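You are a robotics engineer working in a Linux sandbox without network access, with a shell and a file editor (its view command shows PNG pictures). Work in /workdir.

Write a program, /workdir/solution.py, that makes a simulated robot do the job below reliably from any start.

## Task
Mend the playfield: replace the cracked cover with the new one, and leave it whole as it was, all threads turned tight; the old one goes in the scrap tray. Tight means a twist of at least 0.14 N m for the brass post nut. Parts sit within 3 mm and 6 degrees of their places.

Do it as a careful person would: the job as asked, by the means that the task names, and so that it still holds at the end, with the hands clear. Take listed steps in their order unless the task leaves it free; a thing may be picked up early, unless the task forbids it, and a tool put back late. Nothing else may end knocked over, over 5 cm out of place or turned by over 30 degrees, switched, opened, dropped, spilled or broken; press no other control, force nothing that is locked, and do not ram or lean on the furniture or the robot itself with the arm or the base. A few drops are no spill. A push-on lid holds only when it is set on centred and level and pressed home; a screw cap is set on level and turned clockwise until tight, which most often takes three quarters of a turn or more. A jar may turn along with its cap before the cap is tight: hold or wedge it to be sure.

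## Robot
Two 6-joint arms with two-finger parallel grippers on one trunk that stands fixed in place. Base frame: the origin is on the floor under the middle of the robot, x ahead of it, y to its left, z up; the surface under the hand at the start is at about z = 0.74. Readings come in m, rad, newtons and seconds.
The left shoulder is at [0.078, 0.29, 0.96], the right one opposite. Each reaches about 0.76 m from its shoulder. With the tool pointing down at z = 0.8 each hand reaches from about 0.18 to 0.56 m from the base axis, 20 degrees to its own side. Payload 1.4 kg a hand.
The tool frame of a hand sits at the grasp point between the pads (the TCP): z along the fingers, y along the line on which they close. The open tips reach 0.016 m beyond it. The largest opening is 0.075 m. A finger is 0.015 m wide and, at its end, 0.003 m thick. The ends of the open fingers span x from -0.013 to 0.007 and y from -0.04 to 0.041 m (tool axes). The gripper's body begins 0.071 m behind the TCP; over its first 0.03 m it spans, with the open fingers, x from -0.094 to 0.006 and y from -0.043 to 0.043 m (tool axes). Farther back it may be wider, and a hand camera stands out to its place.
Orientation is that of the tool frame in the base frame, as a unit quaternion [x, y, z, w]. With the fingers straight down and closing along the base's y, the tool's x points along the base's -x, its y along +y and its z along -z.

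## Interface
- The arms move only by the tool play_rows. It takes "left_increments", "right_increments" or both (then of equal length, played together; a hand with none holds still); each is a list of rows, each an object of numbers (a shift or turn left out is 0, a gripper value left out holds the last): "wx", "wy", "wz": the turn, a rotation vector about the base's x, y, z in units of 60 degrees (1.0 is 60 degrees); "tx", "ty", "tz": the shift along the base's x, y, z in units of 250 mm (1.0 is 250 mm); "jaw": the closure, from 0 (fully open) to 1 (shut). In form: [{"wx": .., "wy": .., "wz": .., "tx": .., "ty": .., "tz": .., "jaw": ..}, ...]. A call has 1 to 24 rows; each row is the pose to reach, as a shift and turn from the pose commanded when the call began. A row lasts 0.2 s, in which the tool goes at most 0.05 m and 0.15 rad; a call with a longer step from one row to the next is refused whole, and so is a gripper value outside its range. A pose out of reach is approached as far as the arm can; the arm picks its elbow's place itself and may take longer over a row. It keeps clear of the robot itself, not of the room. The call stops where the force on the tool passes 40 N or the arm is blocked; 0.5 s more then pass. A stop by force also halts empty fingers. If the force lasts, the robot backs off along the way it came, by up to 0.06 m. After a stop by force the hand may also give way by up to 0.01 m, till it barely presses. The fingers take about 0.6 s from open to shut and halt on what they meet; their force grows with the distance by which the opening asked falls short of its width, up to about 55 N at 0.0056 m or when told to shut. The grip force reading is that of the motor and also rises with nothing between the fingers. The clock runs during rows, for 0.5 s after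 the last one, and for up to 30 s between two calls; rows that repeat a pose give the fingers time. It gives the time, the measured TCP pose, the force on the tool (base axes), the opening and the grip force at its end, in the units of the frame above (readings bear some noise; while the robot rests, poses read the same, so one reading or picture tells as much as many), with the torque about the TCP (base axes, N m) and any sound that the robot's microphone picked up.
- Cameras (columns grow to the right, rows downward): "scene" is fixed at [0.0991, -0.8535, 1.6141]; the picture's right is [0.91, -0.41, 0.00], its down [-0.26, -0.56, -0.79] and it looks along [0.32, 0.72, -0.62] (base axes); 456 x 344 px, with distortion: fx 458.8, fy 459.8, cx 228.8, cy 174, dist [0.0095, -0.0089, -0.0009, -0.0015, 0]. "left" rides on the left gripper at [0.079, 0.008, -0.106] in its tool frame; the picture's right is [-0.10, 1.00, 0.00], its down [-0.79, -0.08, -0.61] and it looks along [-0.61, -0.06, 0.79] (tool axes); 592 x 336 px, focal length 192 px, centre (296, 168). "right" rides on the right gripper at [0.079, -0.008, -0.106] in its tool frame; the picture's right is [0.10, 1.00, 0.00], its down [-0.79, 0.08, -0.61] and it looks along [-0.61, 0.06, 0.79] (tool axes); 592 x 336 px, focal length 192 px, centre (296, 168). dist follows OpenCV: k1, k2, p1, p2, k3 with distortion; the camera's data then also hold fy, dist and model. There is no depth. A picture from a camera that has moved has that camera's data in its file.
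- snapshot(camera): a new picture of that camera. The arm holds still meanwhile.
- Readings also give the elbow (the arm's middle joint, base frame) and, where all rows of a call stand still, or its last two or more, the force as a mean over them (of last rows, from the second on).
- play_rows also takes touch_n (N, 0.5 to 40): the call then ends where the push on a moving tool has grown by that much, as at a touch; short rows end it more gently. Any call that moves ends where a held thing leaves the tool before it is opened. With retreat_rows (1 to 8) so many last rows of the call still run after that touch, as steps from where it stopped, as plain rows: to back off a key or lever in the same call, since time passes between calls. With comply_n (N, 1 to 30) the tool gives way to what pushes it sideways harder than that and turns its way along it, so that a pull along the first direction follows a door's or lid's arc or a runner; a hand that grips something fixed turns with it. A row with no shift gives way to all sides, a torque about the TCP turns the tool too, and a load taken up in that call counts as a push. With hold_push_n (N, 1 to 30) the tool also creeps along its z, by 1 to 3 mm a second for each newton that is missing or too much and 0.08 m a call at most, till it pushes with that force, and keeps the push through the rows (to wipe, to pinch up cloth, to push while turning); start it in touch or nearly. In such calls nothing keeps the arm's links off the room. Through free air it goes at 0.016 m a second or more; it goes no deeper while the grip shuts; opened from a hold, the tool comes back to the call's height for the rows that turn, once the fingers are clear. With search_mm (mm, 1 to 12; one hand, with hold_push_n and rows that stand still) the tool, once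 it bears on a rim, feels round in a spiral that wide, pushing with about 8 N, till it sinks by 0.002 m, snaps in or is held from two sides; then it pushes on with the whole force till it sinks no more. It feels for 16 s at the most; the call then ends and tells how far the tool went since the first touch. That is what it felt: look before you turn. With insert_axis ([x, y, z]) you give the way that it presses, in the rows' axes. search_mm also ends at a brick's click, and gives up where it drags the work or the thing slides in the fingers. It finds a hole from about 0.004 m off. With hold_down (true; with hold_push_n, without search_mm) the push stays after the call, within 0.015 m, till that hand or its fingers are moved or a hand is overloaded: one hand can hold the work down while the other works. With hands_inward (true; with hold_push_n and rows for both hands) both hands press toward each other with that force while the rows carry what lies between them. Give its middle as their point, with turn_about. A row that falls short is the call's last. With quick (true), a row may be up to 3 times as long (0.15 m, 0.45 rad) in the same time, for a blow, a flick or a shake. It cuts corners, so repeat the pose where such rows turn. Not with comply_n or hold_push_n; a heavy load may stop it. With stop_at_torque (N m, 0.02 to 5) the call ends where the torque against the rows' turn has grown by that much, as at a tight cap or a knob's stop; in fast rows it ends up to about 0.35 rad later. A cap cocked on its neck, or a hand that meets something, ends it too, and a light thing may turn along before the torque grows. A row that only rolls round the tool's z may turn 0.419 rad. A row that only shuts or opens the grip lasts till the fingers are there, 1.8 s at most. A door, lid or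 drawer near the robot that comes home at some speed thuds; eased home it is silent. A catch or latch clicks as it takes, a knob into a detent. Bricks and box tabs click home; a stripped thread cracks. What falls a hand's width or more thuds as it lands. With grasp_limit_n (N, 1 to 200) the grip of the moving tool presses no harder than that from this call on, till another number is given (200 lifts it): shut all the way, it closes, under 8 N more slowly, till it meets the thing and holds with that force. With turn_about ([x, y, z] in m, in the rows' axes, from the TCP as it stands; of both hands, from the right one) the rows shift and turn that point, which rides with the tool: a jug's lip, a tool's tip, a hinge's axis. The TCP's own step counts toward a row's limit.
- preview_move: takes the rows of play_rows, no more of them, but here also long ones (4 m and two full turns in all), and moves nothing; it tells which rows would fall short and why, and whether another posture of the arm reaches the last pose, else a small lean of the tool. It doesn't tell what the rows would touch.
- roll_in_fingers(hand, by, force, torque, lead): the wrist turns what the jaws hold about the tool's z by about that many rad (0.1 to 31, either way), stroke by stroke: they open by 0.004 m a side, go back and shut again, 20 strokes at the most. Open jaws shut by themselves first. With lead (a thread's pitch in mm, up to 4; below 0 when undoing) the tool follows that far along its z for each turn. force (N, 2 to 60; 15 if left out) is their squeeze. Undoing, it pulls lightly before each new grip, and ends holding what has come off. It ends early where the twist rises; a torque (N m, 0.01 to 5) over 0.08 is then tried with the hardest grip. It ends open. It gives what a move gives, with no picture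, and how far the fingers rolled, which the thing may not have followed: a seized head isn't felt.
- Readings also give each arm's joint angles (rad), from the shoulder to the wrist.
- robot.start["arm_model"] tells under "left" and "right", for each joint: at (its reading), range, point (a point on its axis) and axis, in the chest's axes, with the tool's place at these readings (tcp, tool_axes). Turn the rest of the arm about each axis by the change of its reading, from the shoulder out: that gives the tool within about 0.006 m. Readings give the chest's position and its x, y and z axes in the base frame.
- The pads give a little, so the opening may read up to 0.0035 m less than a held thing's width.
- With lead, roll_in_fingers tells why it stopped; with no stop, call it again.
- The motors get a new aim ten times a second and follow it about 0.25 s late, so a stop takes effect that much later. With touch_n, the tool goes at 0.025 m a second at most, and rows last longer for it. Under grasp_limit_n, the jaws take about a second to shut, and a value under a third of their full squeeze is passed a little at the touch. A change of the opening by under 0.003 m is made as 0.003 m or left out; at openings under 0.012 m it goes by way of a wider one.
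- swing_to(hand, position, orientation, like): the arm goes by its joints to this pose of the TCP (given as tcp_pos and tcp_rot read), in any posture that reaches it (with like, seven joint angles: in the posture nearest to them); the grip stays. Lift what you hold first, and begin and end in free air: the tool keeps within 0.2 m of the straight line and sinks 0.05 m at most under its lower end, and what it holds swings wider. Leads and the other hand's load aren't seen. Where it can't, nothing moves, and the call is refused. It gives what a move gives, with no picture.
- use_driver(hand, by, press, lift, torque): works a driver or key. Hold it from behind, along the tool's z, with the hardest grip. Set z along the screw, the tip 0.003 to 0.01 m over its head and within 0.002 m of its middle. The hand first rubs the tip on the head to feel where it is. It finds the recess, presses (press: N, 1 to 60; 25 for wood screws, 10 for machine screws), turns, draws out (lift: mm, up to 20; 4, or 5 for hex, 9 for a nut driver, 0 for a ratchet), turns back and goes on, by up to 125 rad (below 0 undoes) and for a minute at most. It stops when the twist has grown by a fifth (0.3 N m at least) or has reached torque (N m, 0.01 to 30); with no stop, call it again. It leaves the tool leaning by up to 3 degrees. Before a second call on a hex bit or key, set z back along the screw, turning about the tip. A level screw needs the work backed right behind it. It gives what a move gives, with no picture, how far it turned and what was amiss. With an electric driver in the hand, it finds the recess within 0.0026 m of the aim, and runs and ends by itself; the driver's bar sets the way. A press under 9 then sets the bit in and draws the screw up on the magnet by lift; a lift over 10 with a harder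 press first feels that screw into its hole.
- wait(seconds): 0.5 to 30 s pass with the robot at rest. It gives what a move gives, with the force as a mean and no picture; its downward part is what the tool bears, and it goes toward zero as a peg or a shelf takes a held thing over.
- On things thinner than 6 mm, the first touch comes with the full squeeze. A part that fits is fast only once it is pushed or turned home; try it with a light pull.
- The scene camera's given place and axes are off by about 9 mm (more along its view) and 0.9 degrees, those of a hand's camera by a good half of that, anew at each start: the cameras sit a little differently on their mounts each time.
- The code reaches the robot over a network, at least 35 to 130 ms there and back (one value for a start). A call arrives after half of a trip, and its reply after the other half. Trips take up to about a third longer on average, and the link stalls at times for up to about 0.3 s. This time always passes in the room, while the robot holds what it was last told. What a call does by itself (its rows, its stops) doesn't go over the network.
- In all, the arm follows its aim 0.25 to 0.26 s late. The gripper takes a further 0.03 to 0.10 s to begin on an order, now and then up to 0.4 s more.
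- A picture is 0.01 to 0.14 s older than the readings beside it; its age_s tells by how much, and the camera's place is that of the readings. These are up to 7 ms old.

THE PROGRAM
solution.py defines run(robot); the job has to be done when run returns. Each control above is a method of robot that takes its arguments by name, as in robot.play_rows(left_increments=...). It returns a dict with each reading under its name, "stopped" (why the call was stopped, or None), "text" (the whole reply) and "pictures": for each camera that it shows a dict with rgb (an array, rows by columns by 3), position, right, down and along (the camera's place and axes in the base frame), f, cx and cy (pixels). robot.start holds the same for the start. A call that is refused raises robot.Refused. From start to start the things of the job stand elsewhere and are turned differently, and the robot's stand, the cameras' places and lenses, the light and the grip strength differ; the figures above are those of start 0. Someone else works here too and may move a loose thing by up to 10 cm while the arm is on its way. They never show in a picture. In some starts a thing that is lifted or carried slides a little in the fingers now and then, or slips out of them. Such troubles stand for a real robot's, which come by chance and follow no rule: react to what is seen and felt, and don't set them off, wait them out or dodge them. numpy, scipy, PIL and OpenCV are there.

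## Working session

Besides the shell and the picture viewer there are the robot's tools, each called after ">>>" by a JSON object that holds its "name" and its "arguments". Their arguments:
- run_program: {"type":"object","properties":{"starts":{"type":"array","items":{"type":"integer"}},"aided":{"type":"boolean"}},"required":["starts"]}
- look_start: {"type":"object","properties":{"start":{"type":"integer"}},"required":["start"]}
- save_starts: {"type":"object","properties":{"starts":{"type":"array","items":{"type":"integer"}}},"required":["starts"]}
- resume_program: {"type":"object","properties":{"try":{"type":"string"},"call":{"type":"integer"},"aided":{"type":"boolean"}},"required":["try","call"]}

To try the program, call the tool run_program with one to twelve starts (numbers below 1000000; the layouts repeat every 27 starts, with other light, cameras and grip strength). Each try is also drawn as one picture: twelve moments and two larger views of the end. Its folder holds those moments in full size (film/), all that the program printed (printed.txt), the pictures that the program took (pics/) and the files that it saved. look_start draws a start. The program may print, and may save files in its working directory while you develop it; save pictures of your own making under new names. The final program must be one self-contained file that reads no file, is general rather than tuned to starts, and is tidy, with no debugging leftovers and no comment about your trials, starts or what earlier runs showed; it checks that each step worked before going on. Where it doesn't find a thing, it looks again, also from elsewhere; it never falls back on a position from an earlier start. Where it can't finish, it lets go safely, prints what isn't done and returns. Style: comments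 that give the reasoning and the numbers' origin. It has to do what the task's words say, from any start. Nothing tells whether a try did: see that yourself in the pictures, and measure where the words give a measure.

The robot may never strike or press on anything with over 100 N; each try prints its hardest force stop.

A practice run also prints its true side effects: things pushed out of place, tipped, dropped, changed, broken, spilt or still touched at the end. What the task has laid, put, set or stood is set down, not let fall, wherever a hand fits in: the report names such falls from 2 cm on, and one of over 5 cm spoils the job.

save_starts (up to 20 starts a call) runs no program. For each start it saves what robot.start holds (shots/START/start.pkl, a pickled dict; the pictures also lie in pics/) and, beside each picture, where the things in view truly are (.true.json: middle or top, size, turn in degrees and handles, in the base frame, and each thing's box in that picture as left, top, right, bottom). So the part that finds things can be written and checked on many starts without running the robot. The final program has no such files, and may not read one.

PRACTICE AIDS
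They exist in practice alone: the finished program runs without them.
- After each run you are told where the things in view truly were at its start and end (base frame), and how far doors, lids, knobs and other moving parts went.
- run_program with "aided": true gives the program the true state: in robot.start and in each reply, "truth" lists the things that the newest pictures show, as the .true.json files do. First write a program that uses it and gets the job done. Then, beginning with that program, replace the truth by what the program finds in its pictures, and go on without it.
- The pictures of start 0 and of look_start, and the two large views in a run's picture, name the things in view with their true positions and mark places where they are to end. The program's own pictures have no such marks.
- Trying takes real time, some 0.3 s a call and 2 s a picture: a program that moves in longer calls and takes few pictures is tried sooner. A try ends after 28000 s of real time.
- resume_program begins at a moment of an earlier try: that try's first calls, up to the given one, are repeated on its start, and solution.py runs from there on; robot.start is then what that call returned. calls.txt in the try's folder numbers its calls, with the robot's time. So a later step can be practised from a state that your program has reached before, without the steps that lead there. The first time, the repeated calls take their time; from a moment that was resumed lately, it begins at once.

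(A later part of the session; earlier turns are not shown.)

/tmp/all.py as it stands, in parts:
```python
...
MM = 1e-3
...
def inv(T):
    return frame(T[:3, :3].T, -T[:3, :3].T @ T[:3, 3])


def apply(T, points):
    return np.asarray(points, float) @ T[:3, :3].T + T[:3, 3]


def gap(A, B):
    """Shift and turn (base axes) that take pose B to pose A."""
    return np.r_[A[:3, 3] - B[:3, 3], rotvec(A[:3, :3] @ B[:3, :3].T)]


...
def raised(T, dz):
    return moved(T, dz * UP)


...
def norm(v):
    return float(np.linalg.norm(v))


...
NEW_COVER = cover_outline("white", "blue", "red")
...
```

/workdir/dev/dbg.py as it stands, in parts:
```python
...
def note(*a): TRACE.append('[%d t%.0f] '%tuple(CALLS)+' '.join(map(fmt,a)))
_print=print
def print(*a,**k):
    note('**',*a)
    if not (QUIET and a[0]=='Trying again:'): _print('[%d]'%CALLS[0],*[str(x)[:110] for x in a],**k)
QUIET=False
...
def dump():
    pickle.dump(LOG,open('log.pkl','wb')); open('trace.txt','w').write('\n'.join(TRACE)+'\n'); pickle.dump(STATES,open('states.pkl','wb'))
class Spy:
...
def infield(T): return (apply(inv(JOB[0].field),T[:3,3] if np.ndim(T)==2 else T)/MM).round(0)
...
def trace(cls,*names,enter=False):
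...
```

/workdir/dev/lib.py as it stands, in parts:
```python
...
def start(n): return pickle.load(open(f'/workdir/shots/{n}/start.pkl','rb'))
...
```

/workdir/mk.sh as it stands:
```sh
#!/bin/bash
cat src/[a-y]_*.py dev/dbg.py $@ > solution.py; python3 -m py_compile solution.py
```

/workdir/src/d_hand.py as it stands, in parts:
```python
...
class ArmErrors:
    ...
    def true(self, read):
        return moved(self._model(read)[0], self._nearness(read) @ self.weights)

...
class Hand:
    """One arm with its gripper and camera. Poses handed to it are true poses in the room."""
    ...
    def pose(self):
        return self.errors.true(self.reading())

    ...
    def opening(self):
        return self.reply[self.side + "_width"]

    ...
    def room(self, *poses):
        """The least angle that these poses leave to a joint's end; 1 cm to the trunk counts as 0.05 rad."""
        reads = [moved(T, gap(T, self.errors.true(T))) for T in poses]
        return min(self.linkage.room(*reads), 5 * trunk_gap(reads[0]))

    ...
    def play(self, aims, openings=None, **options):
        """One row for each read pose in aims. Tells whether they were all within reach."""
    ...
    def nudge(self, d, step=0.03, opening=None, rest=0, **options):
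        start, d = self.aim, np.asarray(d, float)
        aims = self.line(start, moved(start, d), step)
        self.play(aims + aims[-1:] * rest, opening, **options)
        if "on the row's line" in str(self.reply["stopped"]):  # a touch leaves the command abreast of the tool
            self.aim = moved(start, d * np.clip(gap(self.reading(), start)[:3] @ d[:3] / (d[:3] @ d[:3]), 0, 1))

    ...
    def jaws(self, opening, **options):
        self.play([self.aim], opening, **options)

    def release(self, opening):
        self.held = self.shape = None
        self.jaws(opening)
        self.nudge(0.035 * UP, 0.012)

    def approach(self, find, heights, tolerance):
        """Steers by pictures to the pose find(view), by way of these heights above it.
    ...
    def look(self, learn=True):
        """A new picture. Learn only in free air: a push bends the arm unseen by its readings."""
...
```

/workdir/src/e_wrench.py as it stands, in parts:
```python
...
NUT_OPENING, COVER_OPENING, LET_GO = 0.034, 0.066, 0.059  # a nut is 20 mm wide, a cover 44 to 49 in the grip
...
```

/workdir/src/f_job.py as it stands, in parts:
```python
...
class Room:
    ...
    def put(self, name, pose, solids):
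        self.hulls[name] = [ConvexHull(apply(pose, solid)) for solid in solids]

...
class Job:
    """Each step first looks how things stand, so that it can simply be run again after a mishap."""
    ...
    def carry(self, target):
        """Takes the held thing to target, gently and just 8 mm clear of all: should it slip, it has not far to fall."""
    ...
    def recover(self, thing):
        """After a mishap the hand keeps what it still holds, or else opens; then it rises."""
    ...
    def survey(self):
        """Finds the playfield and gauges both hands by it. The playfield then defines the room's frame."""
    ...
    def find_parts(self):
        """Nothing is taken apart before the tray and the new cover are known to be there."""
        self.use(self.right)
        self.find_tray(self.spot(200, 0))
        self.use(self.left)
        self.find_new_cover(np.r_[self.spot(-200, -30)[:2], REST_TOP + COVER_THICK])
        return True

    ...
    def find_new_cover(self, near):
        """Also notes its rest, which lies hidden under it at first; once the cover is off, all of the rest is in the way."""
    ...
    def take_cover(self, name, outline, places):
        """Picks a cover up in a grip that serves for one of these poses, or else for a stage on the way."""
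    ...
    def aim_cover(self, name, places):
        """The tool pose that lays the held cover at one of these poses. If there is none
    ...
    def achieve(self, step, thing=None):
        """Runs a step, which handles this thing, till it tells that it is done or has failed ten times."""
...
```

```bash
cd /workdir && python3 - <<'E'
import json
d=json.load(open('shots/1/pics/000_scene.true.json'))
print({k:(v if k!='things' else len(v)) for k,v in d.items()})
for t in d['things']:
    if any(w in t['name'] for w in ('cover','scrap','nut','goal')): print(t)
E
ls runs/031_start253; cat runs/031_start253/printed.txt | head; cat start0/pics/000_scene.json | head -c 600
```

```text
{'time_s': 0.0, 'things': 8}
{'name': 'new cover', 'centre': [0.487, 0.285, 0.755], 'size': [0.059, 0.131, 0.003], 'yaw': -48.0, 'tilt': 0, 'foot_top_z': [0.754, 0.757], 'box': [232, 135, 260, 167]}
{'name': 'brass post nut', 'centre': [0.508, 0.119, 0.803], 'size': [0.02, 0.02, 0.014], 'yaw': -78.0, 'tilt': 0, 'foot_top_z': [0.796, 0.81], 'box': [268, 172, 278, 182]}
{'name': 'brass post nut', 'centre': [0.409, 0.062, 0.803], 'size': [0.02, 0.02, 0.014], 'yaw': -78.0, 'tilt': 0, 'foot_top_z': [0.796, 0.81], 'box': [230, 196, 239, 205]}
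{'name': 'cracked cover', 'centre': [0.459, 0.091, 0.794], 'size': [0.059, 0.131, 0.003], 'yaw': -78.0, 'tilt': 0, 'foot_top_z': [0.793, 0.796], 'box': [229, 177, 278, 208]}
{'name': 'scrap', 'top': [0.5, -0.14, 0.744], 'size': [0.104, 0.164], 'yaw': -78.0}
{'name': 'cover rest', 'centre': [0.478, 0.284, 0.747], 'size': [0.08, 0.072, 0.014], 'yaw': -48.0, 'tilt': 0, 'foot_top_z': [0.74, 0.754], 'box': [226, 139, 266, 168]}
{'name': 'scrap tray', 'centre': [0.5, -0.14, 0.752], 'size': [0.11, 0.17, 0.025], 'yaw': -78.0, 'tilt': 0, 'foot_top_z': [0.74, 0.765], 'box': [249, 253, 354, 331]}
calls.txt
film
film.png
log.pkl
pics
printed.txt
solution.py
states.pkl
trace.txt
[174] Trying again: the left hand lost what it held
[188] Trying again: the left hand lost what it held
[547] 0 18:0.10:1 24:0.11:1 30:0.14:1 38:0.15:1 46:0.19:2
[615] 2 18:0.09:0 24:0.08:0 30:0.12:0 38:0.13:0 46:0.19:1
{"position": [0.0991, -0.8535, 1.6141], "right": [0.9111, -0.4121, 0.0], "down": [-0.2553, -0.5644, -0.785], "along": [0.3235, 0.7153, -0.6195], "f": 458.8, "cx": 228.8, "cy": 174.0, "fy": 459.8, "dist": [0.0095, -0.0089, -0.0009, -0.0015, 0], "model": "radial", "age_s": 0.096}
```

View /workdir/runs/031_start253/film.png

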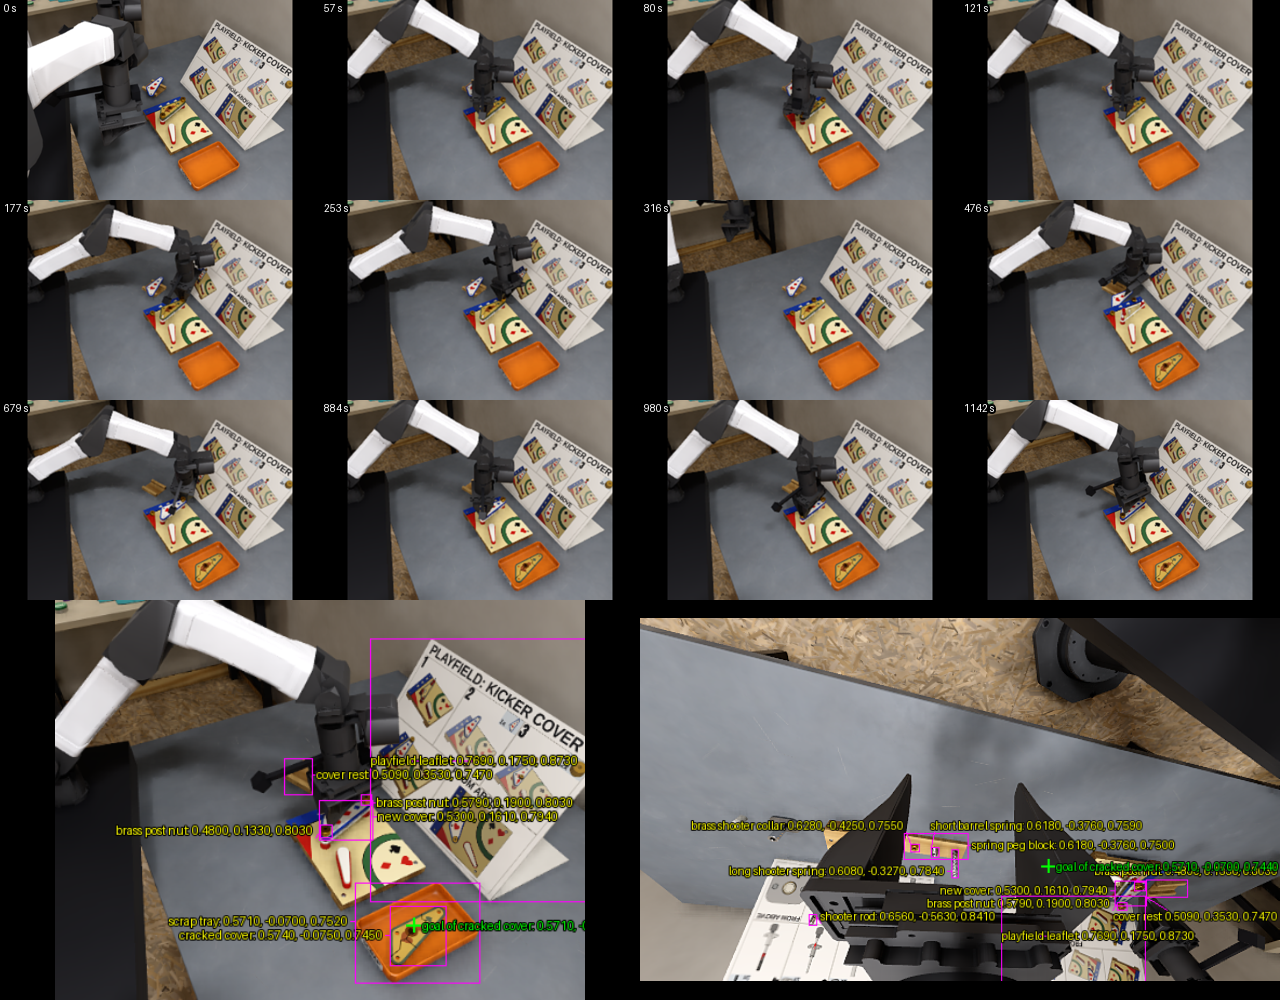

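```bash
cd /workdir && cp -r src old/src_031 && cat > dev/e18.py <<'E'
# repeated injected drops of the new cover on its way from the rest to the seat
RNG=[None]; _move=Hand.move
class Done(Exception): pass
def drop(job):
    far=RNG[0].uniform(.045,.085)
    def move(self,*poses,**k):
        Hand.move=_move; poses=[p for p in poses if norm(gap(p,poses[0])[:2])<far]
        _move(self,*poses,step=.015,rest=0); note('DROP',infield(self.pose()@self.held))
        self.play([self.aim]*2,self.opening()+.010); self.jaws(0); self.jaws(0)
    Hand.move=move
    job.carry(raised(job.seat,.02)@inv(job.hand.held))
def tcov(job): return [(infield(apply(job.W,t['centre'])).astype(int).tolist(),round(t['tilt'])) for t in job.robot.truth or [] if t['name']=='new cover']
def exp(robot):
    job=Job(robot); job.survey(); job.find_parts(); nom=job.seen['rest']; out=[]
    RNG[0]=np.random.default_rng(int(robot.start['left_tcp_pos'][0]*1e5))
    def take():
        if job.hand.held is None:
            job.find_new_cover(job.seen['new'][:3,3])
            if job.seen['new'][2,2]<0: raise Done
            job.room.put('cover',job.seen['new'],[]); job.take_cover('new',NEW_COVER,[job.seat])
        return job.aim_cover('new',[job.seat]) is not None
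    try:
        for k in range(5):
            if not job.achieve(take,'new'): out.append('FAIL'); break
            try: drop(job)
            except Failed: job.recover('new')
            job.hand.look(); out.append(tcov(job))
            if not job.achieve(take,'new'): out.append('FAIL'); break
            out.append(job.attempt)
            h=job.hand; T=nom@inv(h.held)
            try:
                job.carry(raised(T,.018)); v=h.look(); h.nudge(gap(raised(T,.001),v.tool),4*MM,rest=1,touch_n=10); h.release(LET_GO); job.seen['new']=nom
            except Failed: job.recover('new'); out.append('real')
    except Done: out.append('DOWN')
    print(infield(nom).astype(int).tolist(),str(out).replace(' ','').replace('[(','').replace(')]',''))
def run(robot):
    try: exp(Spy(robot))
    except Exception: _print(traceback.format_exc()[-350:])
    dump()
QUIET=True
E
sed -i 's/str(x)\[:110\]/str(x)[:170]/' dev/dbg.py; ./mk.sh dev/e18.py
```

```text
(no output)
```

>>> {"name": "run_program", "arguments": {"starts": [324,325,327,330,331,334,337,336], "aided": true}}

```text
start 324: the program ran to its end; ended at 276 s after 113 calls; force stops 0; side effects: none; picture: runs/032_start324/film.png
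truly, at the start (base frame, m): new cover middle [0.388, 0.198, 0.755], turned -79.0 degrees; brass post nut middle [0.543, 0.084, 0.803], turned -78.0 degrees; brass post nut middle [0.445, 0.027, 0.803], turned -78.0 degrees; cracked cover middle [0.494, 0.056, 0.794], turned -78.0 degrees; scrap top [0.535, -0.176, 0.744], turned -78.0 degrees; cover rest middle [0.38, 0.202, 0.747], turned -79.0 degrees; scrap tray middle [0.535, -0.176, 0.752], turned -78.0 degrees
truly, at the end (base frame, m): 
[113] [-195, -68, -7] [[-124,-47,-22],5,4,[-155,-49,21],1,'DOWN']

start 325: the program ran to its end; ended at 485 s after 205 calls; force stops 0; side effects: none; picture: runs/032_start325/film.png
truly, at the start (base frame, m): new cover middle [0.487, 0.285, 0.755], turned -48.0 degrees; brass post nut middle [0.508, 0.119, 0.803], turned -78.0 degrees; brass post nut middle [0.409, 0.062, 0.803], turned -78.0 degrees; cracked cover middle [0.459, 0.091, 0.794], turned -78.0 degrees; scrap top [0.5, -0.14, 0.744], turned -78.0 degrees; cover rest middle [0.478, 0.284, 0.747], turned -48.0 degrees; scrap tray middle [0.5, -0.14, 0.752], turned -78.0 degrees; playfield leaflet middle [0.698, 0.104, 0.873], turned -78.0 degrees
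truly, at the end (base frame, m): new cover middle [0.488, 0.284, 0.755], turned -48.0 degrees; brass post nut middle [0.508, 0.119, 0.803], turned -78.0 degrees; brass post nut middle [0.409, 0.062, 0.803], turned -78.0 degrees; cracked cover middle [0.459, 0.091, 0.794], turned -78.0 degrees; cover rest middle [0.47, 0.295, 0.747], turned -50.0 degrees; playfield leaflet middle [0.698, 0.104, 0.873], turned -78.0 degrees; long shooter spring middle [0.538, -0.398, 0.784], turned -78.0 degrees; short barrel spring middle [0.548, -0.447, 0.759], turned -78.0 degrees; brass shooter collar middle [0.558, -0.496, 0.755], turned -78.0 degrees; spring peg block middle [0.548, -0.447, 0.75], turned -78.0 degrees; shooter rod middle [0.586, -0.633, 0.841], turned -78.0 degrees; scrap tray middle [0.5, -0.14, 0.752], turned -78.0 degrees
[205] [-218, 73, -7] [[-140,51,-19],20,2,[-162,67,-18],22,0,[-155,70,-19],19,0,[-159,57,-18],23,0,[-149,53,-23],0,0]

start 327: the program ran to its end; ended at 606 s after 247 calls; force stops 0; side effects: none; picture: runs/032_start327/film.png
truly, at the start (base frame, m): new cover middle [0.491, 0.381, 0.755], turned -66.0 degrees; brass post nut middle [0.543, 0.226, 0.803], turned -78.0 degrees; brass post nut middle [0.445, 0.169, 0.803], turned -78.0 degrees; cracked cover middle [0.494, 0.197, 0.794], turned -78.0 degrees; scrap top [0.535, -0.034, 0.744], turned -78.0 degrees; cover rest middle [0.482, 0.384, 0.747], turned -66.0 degrees; scrap tray middle [0.535, -0.034, 0.752], turned -78.0 degrees
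truly, at the end (base frame, m): new cover middle [0.494, 0.381, 0.755], turned -66.0 degrees; brass post nut middle [0.543, 0.226, 0.803], turned -78.0 degrees; brass post nut middle [0.445, 0.169, 0.803], turned -78.0 degrees; cracked cover middle [0.494, 0.197, 0.794], turned -78.0 degrees; scrap top [0.535, -0.034, 0.744], turned -78.0 degrees; cover rest middle [0.48, 0.387, 0.747], turned -68.0 degrees; playfield leaflet middle [0.734, 0.211, 0.873], turned -78.0 degrees; brass shooter collar middle [0.593, -0.39, 0.755], turned -78.0 degrees; short barrel spring middle [0.583, -0.341, 0.759], turned -78.0 degrees; long shooter spring middle [0.573, -0.292, 0.784], turned -78.0 degrees; spring peg block middle [0.583, -0.341, 0.75], turned -78.0 degrees; scrap tray middle [0.535, -0.034, 0.752], turned -78.0 degrees
[247] [-216, 42, -7] [[-153,35,-19],21,0,[-140,19,-23],0,1,[-144,46,-19],17,4,[-151,33,-19],18,0,[-157,36,-19],20,0]

start 330: the program ran to its end; ended at 833 s after 295 calls; force stops 0; side effects: none; picture: runs/032_start330/film.png
truly, at the start (base frame, m): new cover middle [0.381, 0.187, 0.755], turned -101.0 degrees; brass post nut middle [0.508, 0.049, 0.803], turned -78.0 degrees; brass post nut middle [0.409, -0.008, 0.803], turned -78.0 degrees; cracked cover middle [0.459, 0.02, 0.794], turned -78.0 degrees; scrap top [0.5, -0.211, 0.744], turned -78.0 degrees; cover rest middle [0.375, 0.195, 0.747], turned -101.0 degrees; scrap tray middle [0.5, -0.211, 0.752], turned -78.0 degrees; playfield leaflet middle [0.698, 0.034, 0.873], turned -78.0 degrees; long shooter spring middle [0.538, -0.469, 0.784], turned -78.0 degrees
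truly, at the end (base frame, m): new cover middle [0.396, 0.158, 0.741], turned -100.0 degrees; brass post nut middle [0.508, 0.049, 0.803], turned -78.0 degrees; brass post nut middle [0.409, -0.008, 0.803], turned -78.0 degrees; cracked cover middle [0.459, 0.02, 0.794], turned -78.0 degrees; scrap top [0.5, -0.211, 0.744], turned -78.0 degrees; cover rest middle [0.407, 0.227, 0.747], turned -98.0 degrees; long shooter spring middle [0.538, -0.469, 0.784], turned -78.0 degrees; short barrel spring middle [0.548, -0.518, 0.759], turned -78.0 degrees; spring peg block middle [0.548, -0.518, 0.75], turned -78.0 degrees; brass shooter collar middle [0.558, -0.567, 0.755], turned -78.0 degrees; playfield leaflet middle [0.698, 0.034, 0.873], turned -78.0 degrees; scrap tray middle [0.5, -0.211, 0.752], turned -78.0 degrees; shooter rod middle [0.586, -0.704, 0.841], turned -78.0 degrees
[295] [-213, -36, -7] [[-147,-15,-19],21,1,[-149,-21,-23],0,2,[-141,-21,-23],0,0,[-165,-26,-21],6,4,[-183,-27,-23],0,'FAIL']

start 331: the program ran to its end; ended at 693 s after 228 calls; force stops 0; side effects: none; picture: runs/032_start331/film.png
truly, at the start (base frame, m): new cover middle [0.328, 0.283, 0.755], turned -71.0 degrees; brass post nut middle [0.508, 0.19, 0.803], turned -78.0 degrees; brass post nut middle [0.409, 0.133, 0.803], turned -78.0 degrees; cracked cover middle [0.459, 0.162, 0.794], turned -78.0 degrees; scrap top [0.5, -0.07, 0.744], turned -78.0 degrees; cover rest middle [0.32, 0.287, 0.747], turned -71.0 degrees; scrap tray middle [0.5, -0.07, 0.752], turned -78.0 degrees
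truly, at the end (base frame, m): new cover middle [0.364, 0.251, 0.741], turned -67.0 degrees; brass post nut middle [0.508, 0.19, 0.803], turned -78.0 degrees; brass post nut middle [0.409, 0.133, 0.803], turned -78.0 degrees; cracked cover middle [0.459, 0.162, 0.794], turned -78.0 degrees; scrap top [0.5, -0.07, 0.744], turned -78.0 degrees; cover rest middle [0.34, 0.321, 0.747], turned -62.0 degrees; long shooter spring middle [0.538, -0.327, 0.784], turned -78.0 degrees; brass shooter collar middle [0.558, -0.425, 0.755], turned -78.0 degrees; short barrel spring middle [0.548, -0.376, 0.759], turned -78.0 degrees; shooter rod middle [0.586, -0.563, 0.841], turned -78.0 degrees; spring peg block middle [0.548, -0.376, 0.75], turned -78.0 degrees; playfield leaflet middle [0.698, 0.175, 0.873], turned -78.0 degrees; scrap tray middle [0.5, -0.07, 0.752], turned -78.0 degrees
[228] [-180, -96, -7] [[-126,-61,-18],22,1,'real',[-128,-42,-23],0,1,[-133,-64,-23],0,1,[-142,-68,-23],0,'FAIL']

start 334: the program ran to its end; ended at 431 s after 193 calls; force stops 0; side effects: none; picture: runs/032_start334/film.png
truly, at the start (base frame, m): new cover middle [0.518, 0.351, 0.755], turned -56.0 degrees; brass post nut middle [0.579, 0.19, 0.803], turned -78.0 degrees; brass post nut middle [0.48, 0.133, 0.803], turned -78.0 degrees; cracked cover middle [0.529, 0.162, 0.794], turned -78.0 degrees; scrap top [0.571, -0.07, 0.744], turned -78.0 degrees; cover rest middle [0.509, 0.353, 0.747], turned -56.0 degrees; scrap tray middle [0.571, -0.07, 0.752], turned -78.0 degrees
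truly, at the end (base frame, m): new cover middle [0.52, 0.35, 0.755], turned -57.0 degrees; brass post nut middle [0.579, 0.19, 0.803], turned -78.0 degrees; brass post nut middle [0.48, 0.133, 0.803], turned -78.0 degrees; cracked cover middle [0.529, 0.162, 0.794], turned -78.0 degrees; scrap top [0.571, -0.07, 0.744], turned -78.0 degrees; cover rest middle [0.507, 0.357, 0.747], turned -58.0 degrees; playfield leaflet middle [0.769, 0.175, 0.873], turned -78.0 degrees; long shooter spring middle [0.608, -0.327, 0.784], turned -78.0 degrees; short barrel spring middle [0.618, -0.376, 0.759], turned -78.0 degrees; brass shooter collar middle [0.628, -0.425, 0.755], turned -78.0 degrees; spring peg block middle [0.618, -0.376, 0.75], turned -78.0 degrees; scrap tray middle [0.571, -0.07, 0.752], turned -78.0 degrees
[193] [-223, 33, -7] [[-158,31,-18],22,1,[-163,37,-18],21,0,[-157,33,-23],0,0,[-157,43,-19],19,0,[-154,32,-19],17,0]

start 337: the program ran to its end; ended at 5348 s after 690 calls; force stops 0; side effects: none; picture: runs/032_start337/film.png
truly, at the start (base frame, m): new cover middle [0.489, 0.161, 0.755], turned -62.0 degrees; brass post nut middle [0.543, 0.013, 0.803], turned -78.0 degrees; brass post nut middle [0.445, -0.044, 0.803], turned -78.0 degrees; cracked cover middle [0.494, -0.015, 0.794], turned -78.0 degrees; scrap top [0.535, -0.247, 0.744], turned -78.0 degrees; cover rest middle [0.48, 0.163, 0.747], turned -62.0 degrees; scrap tray middle [0.535, -0.247, 0.752], turned -78.0 degrees
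truly, at the end (base frame, m): new cover middle [0.518, 0.139, 0.752], turned -139.0 degrees; brass post nut middle [0.543, 0.013, 0.803], turned -78.0 degrees; brass post nut middle [0.445, -0.044, 0.803], turned -78.0 degrees; cracked cover middle [0.494, -0.015, 0.794], turned -78.0 degrees; scrap top [0.535, -0.247, 0.744], turned -78.0 degrees; scrap tray middle [0.535, -0.247, 0.752], turned -78.0 degrees; long shooter spring middle [0.573, -0.504, 0.784], turned -78.0 degrees; spring peg block middle [0.583, -0.553, 0.75], turned -78.0 degrees; playfield leaflet middle [0.734, -0.002, 0.873], turned -78.0 degrees; cover rest middle [0.514, 0.188, 0.747], turned -62.0 degrees
[690] [-209, 37, -7] [[-145,36,-19],21,1,'real','FAIL']

start 336: the program ran to its end; ended at 767 s after 289 calls; force stops 0; side effects: none; picture: runs/032_start336/film.png
truly, at the start (base frame, m): new cover middle [0.421, 0.263, 0.755], turned -75.0 degrees; brass post nut middle [0.508, 0.119, 0.803], turned -78.0 degrees; brass post nut middle [0.409, 0.062, 0.803], turned -78.0 degrees; cracked cover middle [0.459, 0.091, 0.794], turned -78.0 degrees; scrap top [0.5, -0.14, 0.744], turned -78.0 degrees; cover rest middle [0.412, 0.267, 0.747], turned -75.0 degrees; scrap tray middle [0.5, -0.14, 0.752], turned -78.0 degrees; playfield leaflet middle [0.698, 0.104, 0.873], turned -78.0 degrees
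truly, at the end (base frame, m): new cover middle [0.423, 0.261, 0.755], turned -76.0 degrees; brass post nut middle [0.508, 0.119, 0.803], turned -78.0 degrees; brass post nut middle [0.409, 0.062, 0.803], turned -78.0 degrees; cracked cover middle [0.459, 0.091, 0.794], turned -78.0 degrees; scrap top [0.5, -0.14, 0.744], turned -78.0 degrees; cover rest middle [0.413, 0.269, 0.747], turned -76.0 degrees; long shooter spring middle [0.538, -0.398, 0.784], turned -78.0 degrees; playfield leaflet middle [0.698, 0.104, 0.873], turned -78.0 degrees; short barrel spring middle [0.548, -0.447, 0.759], turned -78.0 degrees; brass shooter collar middle [0.558, -0.496, 0.755], turned -78.0 degrees; spring peg block middle [0.548, -0.447, 0.75], turned -78.0 degrees; shooter rod middle [0.586, -0.633, 0.841], turned -78.0 degrees; scrap tray middle [0.5, -0.14, 0.752], turned -78.0 degrees
[289] [-210, 4, -7] [[-135,-2,-23],0,2,[-135,0,-23],0,1,[-133,-1,-23],0,2,[-146,6,-23],0,3,[-148,8,-19],17,0]
```

```bash
cd /workdir
grep -h "Trying again" runs/032*/trace.txt | sed 's/.*again: //' | cut -c1-60 | sort | uniq -c | sort -rn; cat > dev/tc3.sh <<'E'
#!/bin/bash
grep -v "no anchor\|>>\|calibrate\|tray\|held \(True\|False\)" runs/$1/trace.txt | awk -F'[][ ]' -v a=$2 -v b=$3 '$2>=a && $2<=b' | sed 's/ t[0-9]*\] */] /; s/Trying again: //; s/approach.*\(\[[^[]*\]\)$/ap \1/; s/  */ /g' | cut -c1-100 | tr '\n' ';'; echo
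E
chmod +x dev/tc3.sh; for n in 324 330 331; do echo == $n; dev/tc3.sh 032_start$n 0 400; done
```

```text
     40 the fingers did not fit round a cover
     10 the left hand does not get to its place
     10 a cover was not found
      1 the left hand lost what it held
      1 the fingers missed a cover
== 324
[14] ap [-0.4 -0.7 -0.6];[17] take_cover left lean 10 held [-3.6 -9.1 8.7] w 0.044;[18] DROP [-156. -53. 24.];[33] ap [ 0.3 0. -4. ];[35] ** the fingers did not fit round a cover;[44] !! play_rows ["ed in row 3 (left hand): the force on the tool changed by as much as was asked; ;[47] ap [ 0. -0.2 -8.7];[47] ** the left hand does not get to its place;[56] !! play_rows ["ed in row 3 (left hand): the force on the tool changed by as much as was asked; ;[59] ap [ -0.5 -0.2 -12.8];[59] ** the left hand does not get to its place;[71] ap [-1.2 -0.1 -5.1];[72] ** the fingers missed a cover;[84] ap [-0.3 0.8 -4.2];[87] take_cover left lean 31 held [ 1.9 -9. 15.7] w 0.042;[99] !! play_rows ["ed in row 3 (left hand): the force on the tool changed by as much as was asked; ;[102] ap [-0.3 0.1 -5.2];[105] take_cover left lean 15 held [-2.7 -9.5 14. ] w 0.044;[106] DROP [-156. -52. 24.];[113] ** [-195, -68, -7] [[-124,-47,-22],5,4,[-155,-49,21],1,'DOWN'];
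== 330
[14] ap [-0.6 -1.4 -0.7];[17] take_cover left lean 10 held [-3.8 -9.3 8.3] w 0.044;[18] DROP [-147. -21. 29.];[33] ap [ 0.2 0.7 -5.4];[35] ** the fingers did not fit round a cover;[47] ap [-1.4 0.1 -2.7];[50] take_cover left lean 21 held [-1.5 -9.1 15.5] w 0.043;[65] ap [-0.4 -0.8 -4.8];[68] take_cover left lean 10 held [ -2.5 -10.1 12. ] w 0.044;[69] DROP [-145. -21. 24.];[81] !! play_rows ["ed in row 3 (left hand): the force on the tool changed by as much as was asked; ;[84] ap [ 0.2 -1.2 -14.7];[84] ** the left hand does not get to its place;[93] !! play_rows ["ed in row 2 (left hand): the force on the tool changed by as much as was asked; ;[96] ap [ 0.7 -0.5 -15.5];[96] ** the left hand does not get to its place;[108] ap [-0.1 -0. -2.4];[111] take_cover left lean 19 held [16.2 -9.2 9.1] w 0.037;[123] !! play_rows ["ed in row 3 (left hand): the force on the tool changed by as much as was asked;;[126] ap [-0.5 -0.5 -5. ];[129] take_cover left lean 10 held [-2.7 -9.7 13.1] w 0.044;[130] DROP [-146. -22. 27.];[147] ap [ 1.9 -4.1 -2.1];[150] take_cover left lean 20 held [14.6 -9.1 9.7] w 0.038;[165] ap [-0.1 0.2 -5.1];[168] take_cover left lean 10 held [-3.1 -9.7 12.4] w 0.044;[169] DROP [-172. -26. 17.];[181] !! play_rows ["ed in row 3 (left hand): the force on the tool changed by as much as was asked;;[184] ap [ 0.8 -0.2 -8.4];[184] ** the left hand does not get to its place;[193] !! play_rows ["ed in row 3 (left hand): the force on the tool changed by as much as was asked;;[196] ap [-0.6 -2.2 -9.3];[196] ** the left hand does not get to its place;[205] !! play_rows ["ed in row 2 (left hand): the force on the tool changed by as much as was asked;;[208] ap [ -0.5 -1.2 -16. ];[208] ** the left hand does not get to its place;[217] !! play_rows ["ed in row 2 (left hand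): the force on the tool changed by as much as was asked;;[220] ap [ -1.3 -1.4 -14.8];[220] ** the left hand does not get to its place;[230] ap [-1. 0.5 -1.4];[233] take_cover left lean 20 held [16.8 -9.2 8.8] w 0.037;[248] ap [ 0.1 -0.6 -5. ];[251] take_cover left lean 10 held [ -3.6 -10.1 12. ] w 0.044;[252] DROP [-180. -28. 15.];[259] ** the fingers did not fit round a cover;[263] ** the fingers did not fit round a cover;[267] ** the fingers did not fit round a cover;[271] ** the fingers did not fit round a cover;[275] ** the fingers did not fit round a cover;[279] ** the fingers did not fit round a cover;[283] ** the fingers did not fit round a cover;[287] ** the fingers did not fit round a cover;[291] ** the fingers did not fit round a cover;[295] ** the fingers did not fit round a cover;[295] ** [-213, -36, -7] [[-147,-15,-19],21,1,[-149,-21,-23],0,2,[-141,-21,-23],0,0,[-165,-26,-21],6;
== 331
[14] ap [ 0.7 -0.4 1. ];[17] take_cover left lean 15 held [-3. -9.1 8.3] w 0.044;[18] DROP [-127. -61. 31.];[30] !! play_rows ["ed in row 3 (left hand): the force on the tool changed by as much as was asked; ;[33] ap [-0.3 0.4 -6. ];[35] ** the fingers did not fit round a cover;[47] ap [-1.3 -0.9 -3.8];[50] take_cover left lean 24 held [ 0.8 -8.2 15.6] w 0.042;[51] !! play_rows ['ed in row 6 (left hand): the held thing left the tool; the commanded pose is now;[60] !! play_rows ["ed in row 2 (left hand): the force on the tool changed by as much as was asked; ;[63] ap [ -0.1 -0.6 -13.9];[63] ** the left hand does not get to its place;[75] ap [-0.5 -0. -2.8];[78] take_cover left lean 21 held [-1.6 -9. 15.7] w 0.043;[79] DROP [-116. -35. 22.];[91] !! play_rows ["ed in row 3 (left hand): the force on the tool changed by as much as was asked; ;[94] ap [-0.6 -0.2 -5.9];[96] ** the fingers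 did not fit round a cover;[110] ap [ 0.1 0.6 -2.2];[113] take_cover left lean 10 held [-19.8 -12.3 17.2] w 0.049;[125] !! play_rows ["ed in row 3 (left hand): the force on the tool changed by as much as was asked;;[128] ap [-1.2 0.2 -5.1];[131] take_cover left lean 19 held [-0.8 -9.3 14.3] w 0.043;[132] DROP [-126. -57. 28.];[144] !! play_rows ["ed in row 2 (left hand): the force on the tool changed by as much as was asked;;[147] ap [ 2.8 -0.2 -6.4];[149] ** the fingers did not fit round a cover;[163] ap [ 0.7 -1. -2. ];[166] take_cover left lean 10 held [-3.5 -9.1 14.4] w 0.044;[178] !! play_rows ["ed in row 3 (left hand): the force on the tool changed by as much as was asked;;[181] ap [ 0. -0.7 -4.8];[184] take_cover left lean 15 held [-2.4 -9.8 13.9] w 0.044;[185] DROP [-144. -74. 22.];[192] ** the fingers did not fit round a cover;[196] ** the fingers did not fit round a cover;[200] ** the fingers did not fit round a cover;[204] ** the fingers did not fit round a cover;[208] ** the fingers did not fit round a cover;[212] ** the fingers did not fit round a cover;[216] ** the fingers did not fit round a cover;[220] ** the fingers did not fit round a cover;[224] ** the fingers did not fit round a cover;[228] ** the fingers did not fit round a cover;[228] ** [-180, -96, -7] [[-126,-61,-18],22,1,'real',[-128,-42,-23],0,1,[-133,-64,-23],0,1,[-142,-68;
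```

```bash
cd /workdir; ls; wc -l src/*.py; diff -r src old/src_031 && echo same; cat mk.sh
```

```text
__pycache__
dev
mk.sh
old
pics
runs
shots
solution.py
src
start0
v
  153 src/a_geom.py
  202 src/b_models.py
  373 src/c_vision.py
  281 src/d_hand.py
  197 src/e_wrench.py
  672 src/f_job.py
 1878 total
same
#!/bin/bash
cat src/[a-y]_*.py dev/dbg.py $@ > solution.py; python3 -m py_compile solution.py
```

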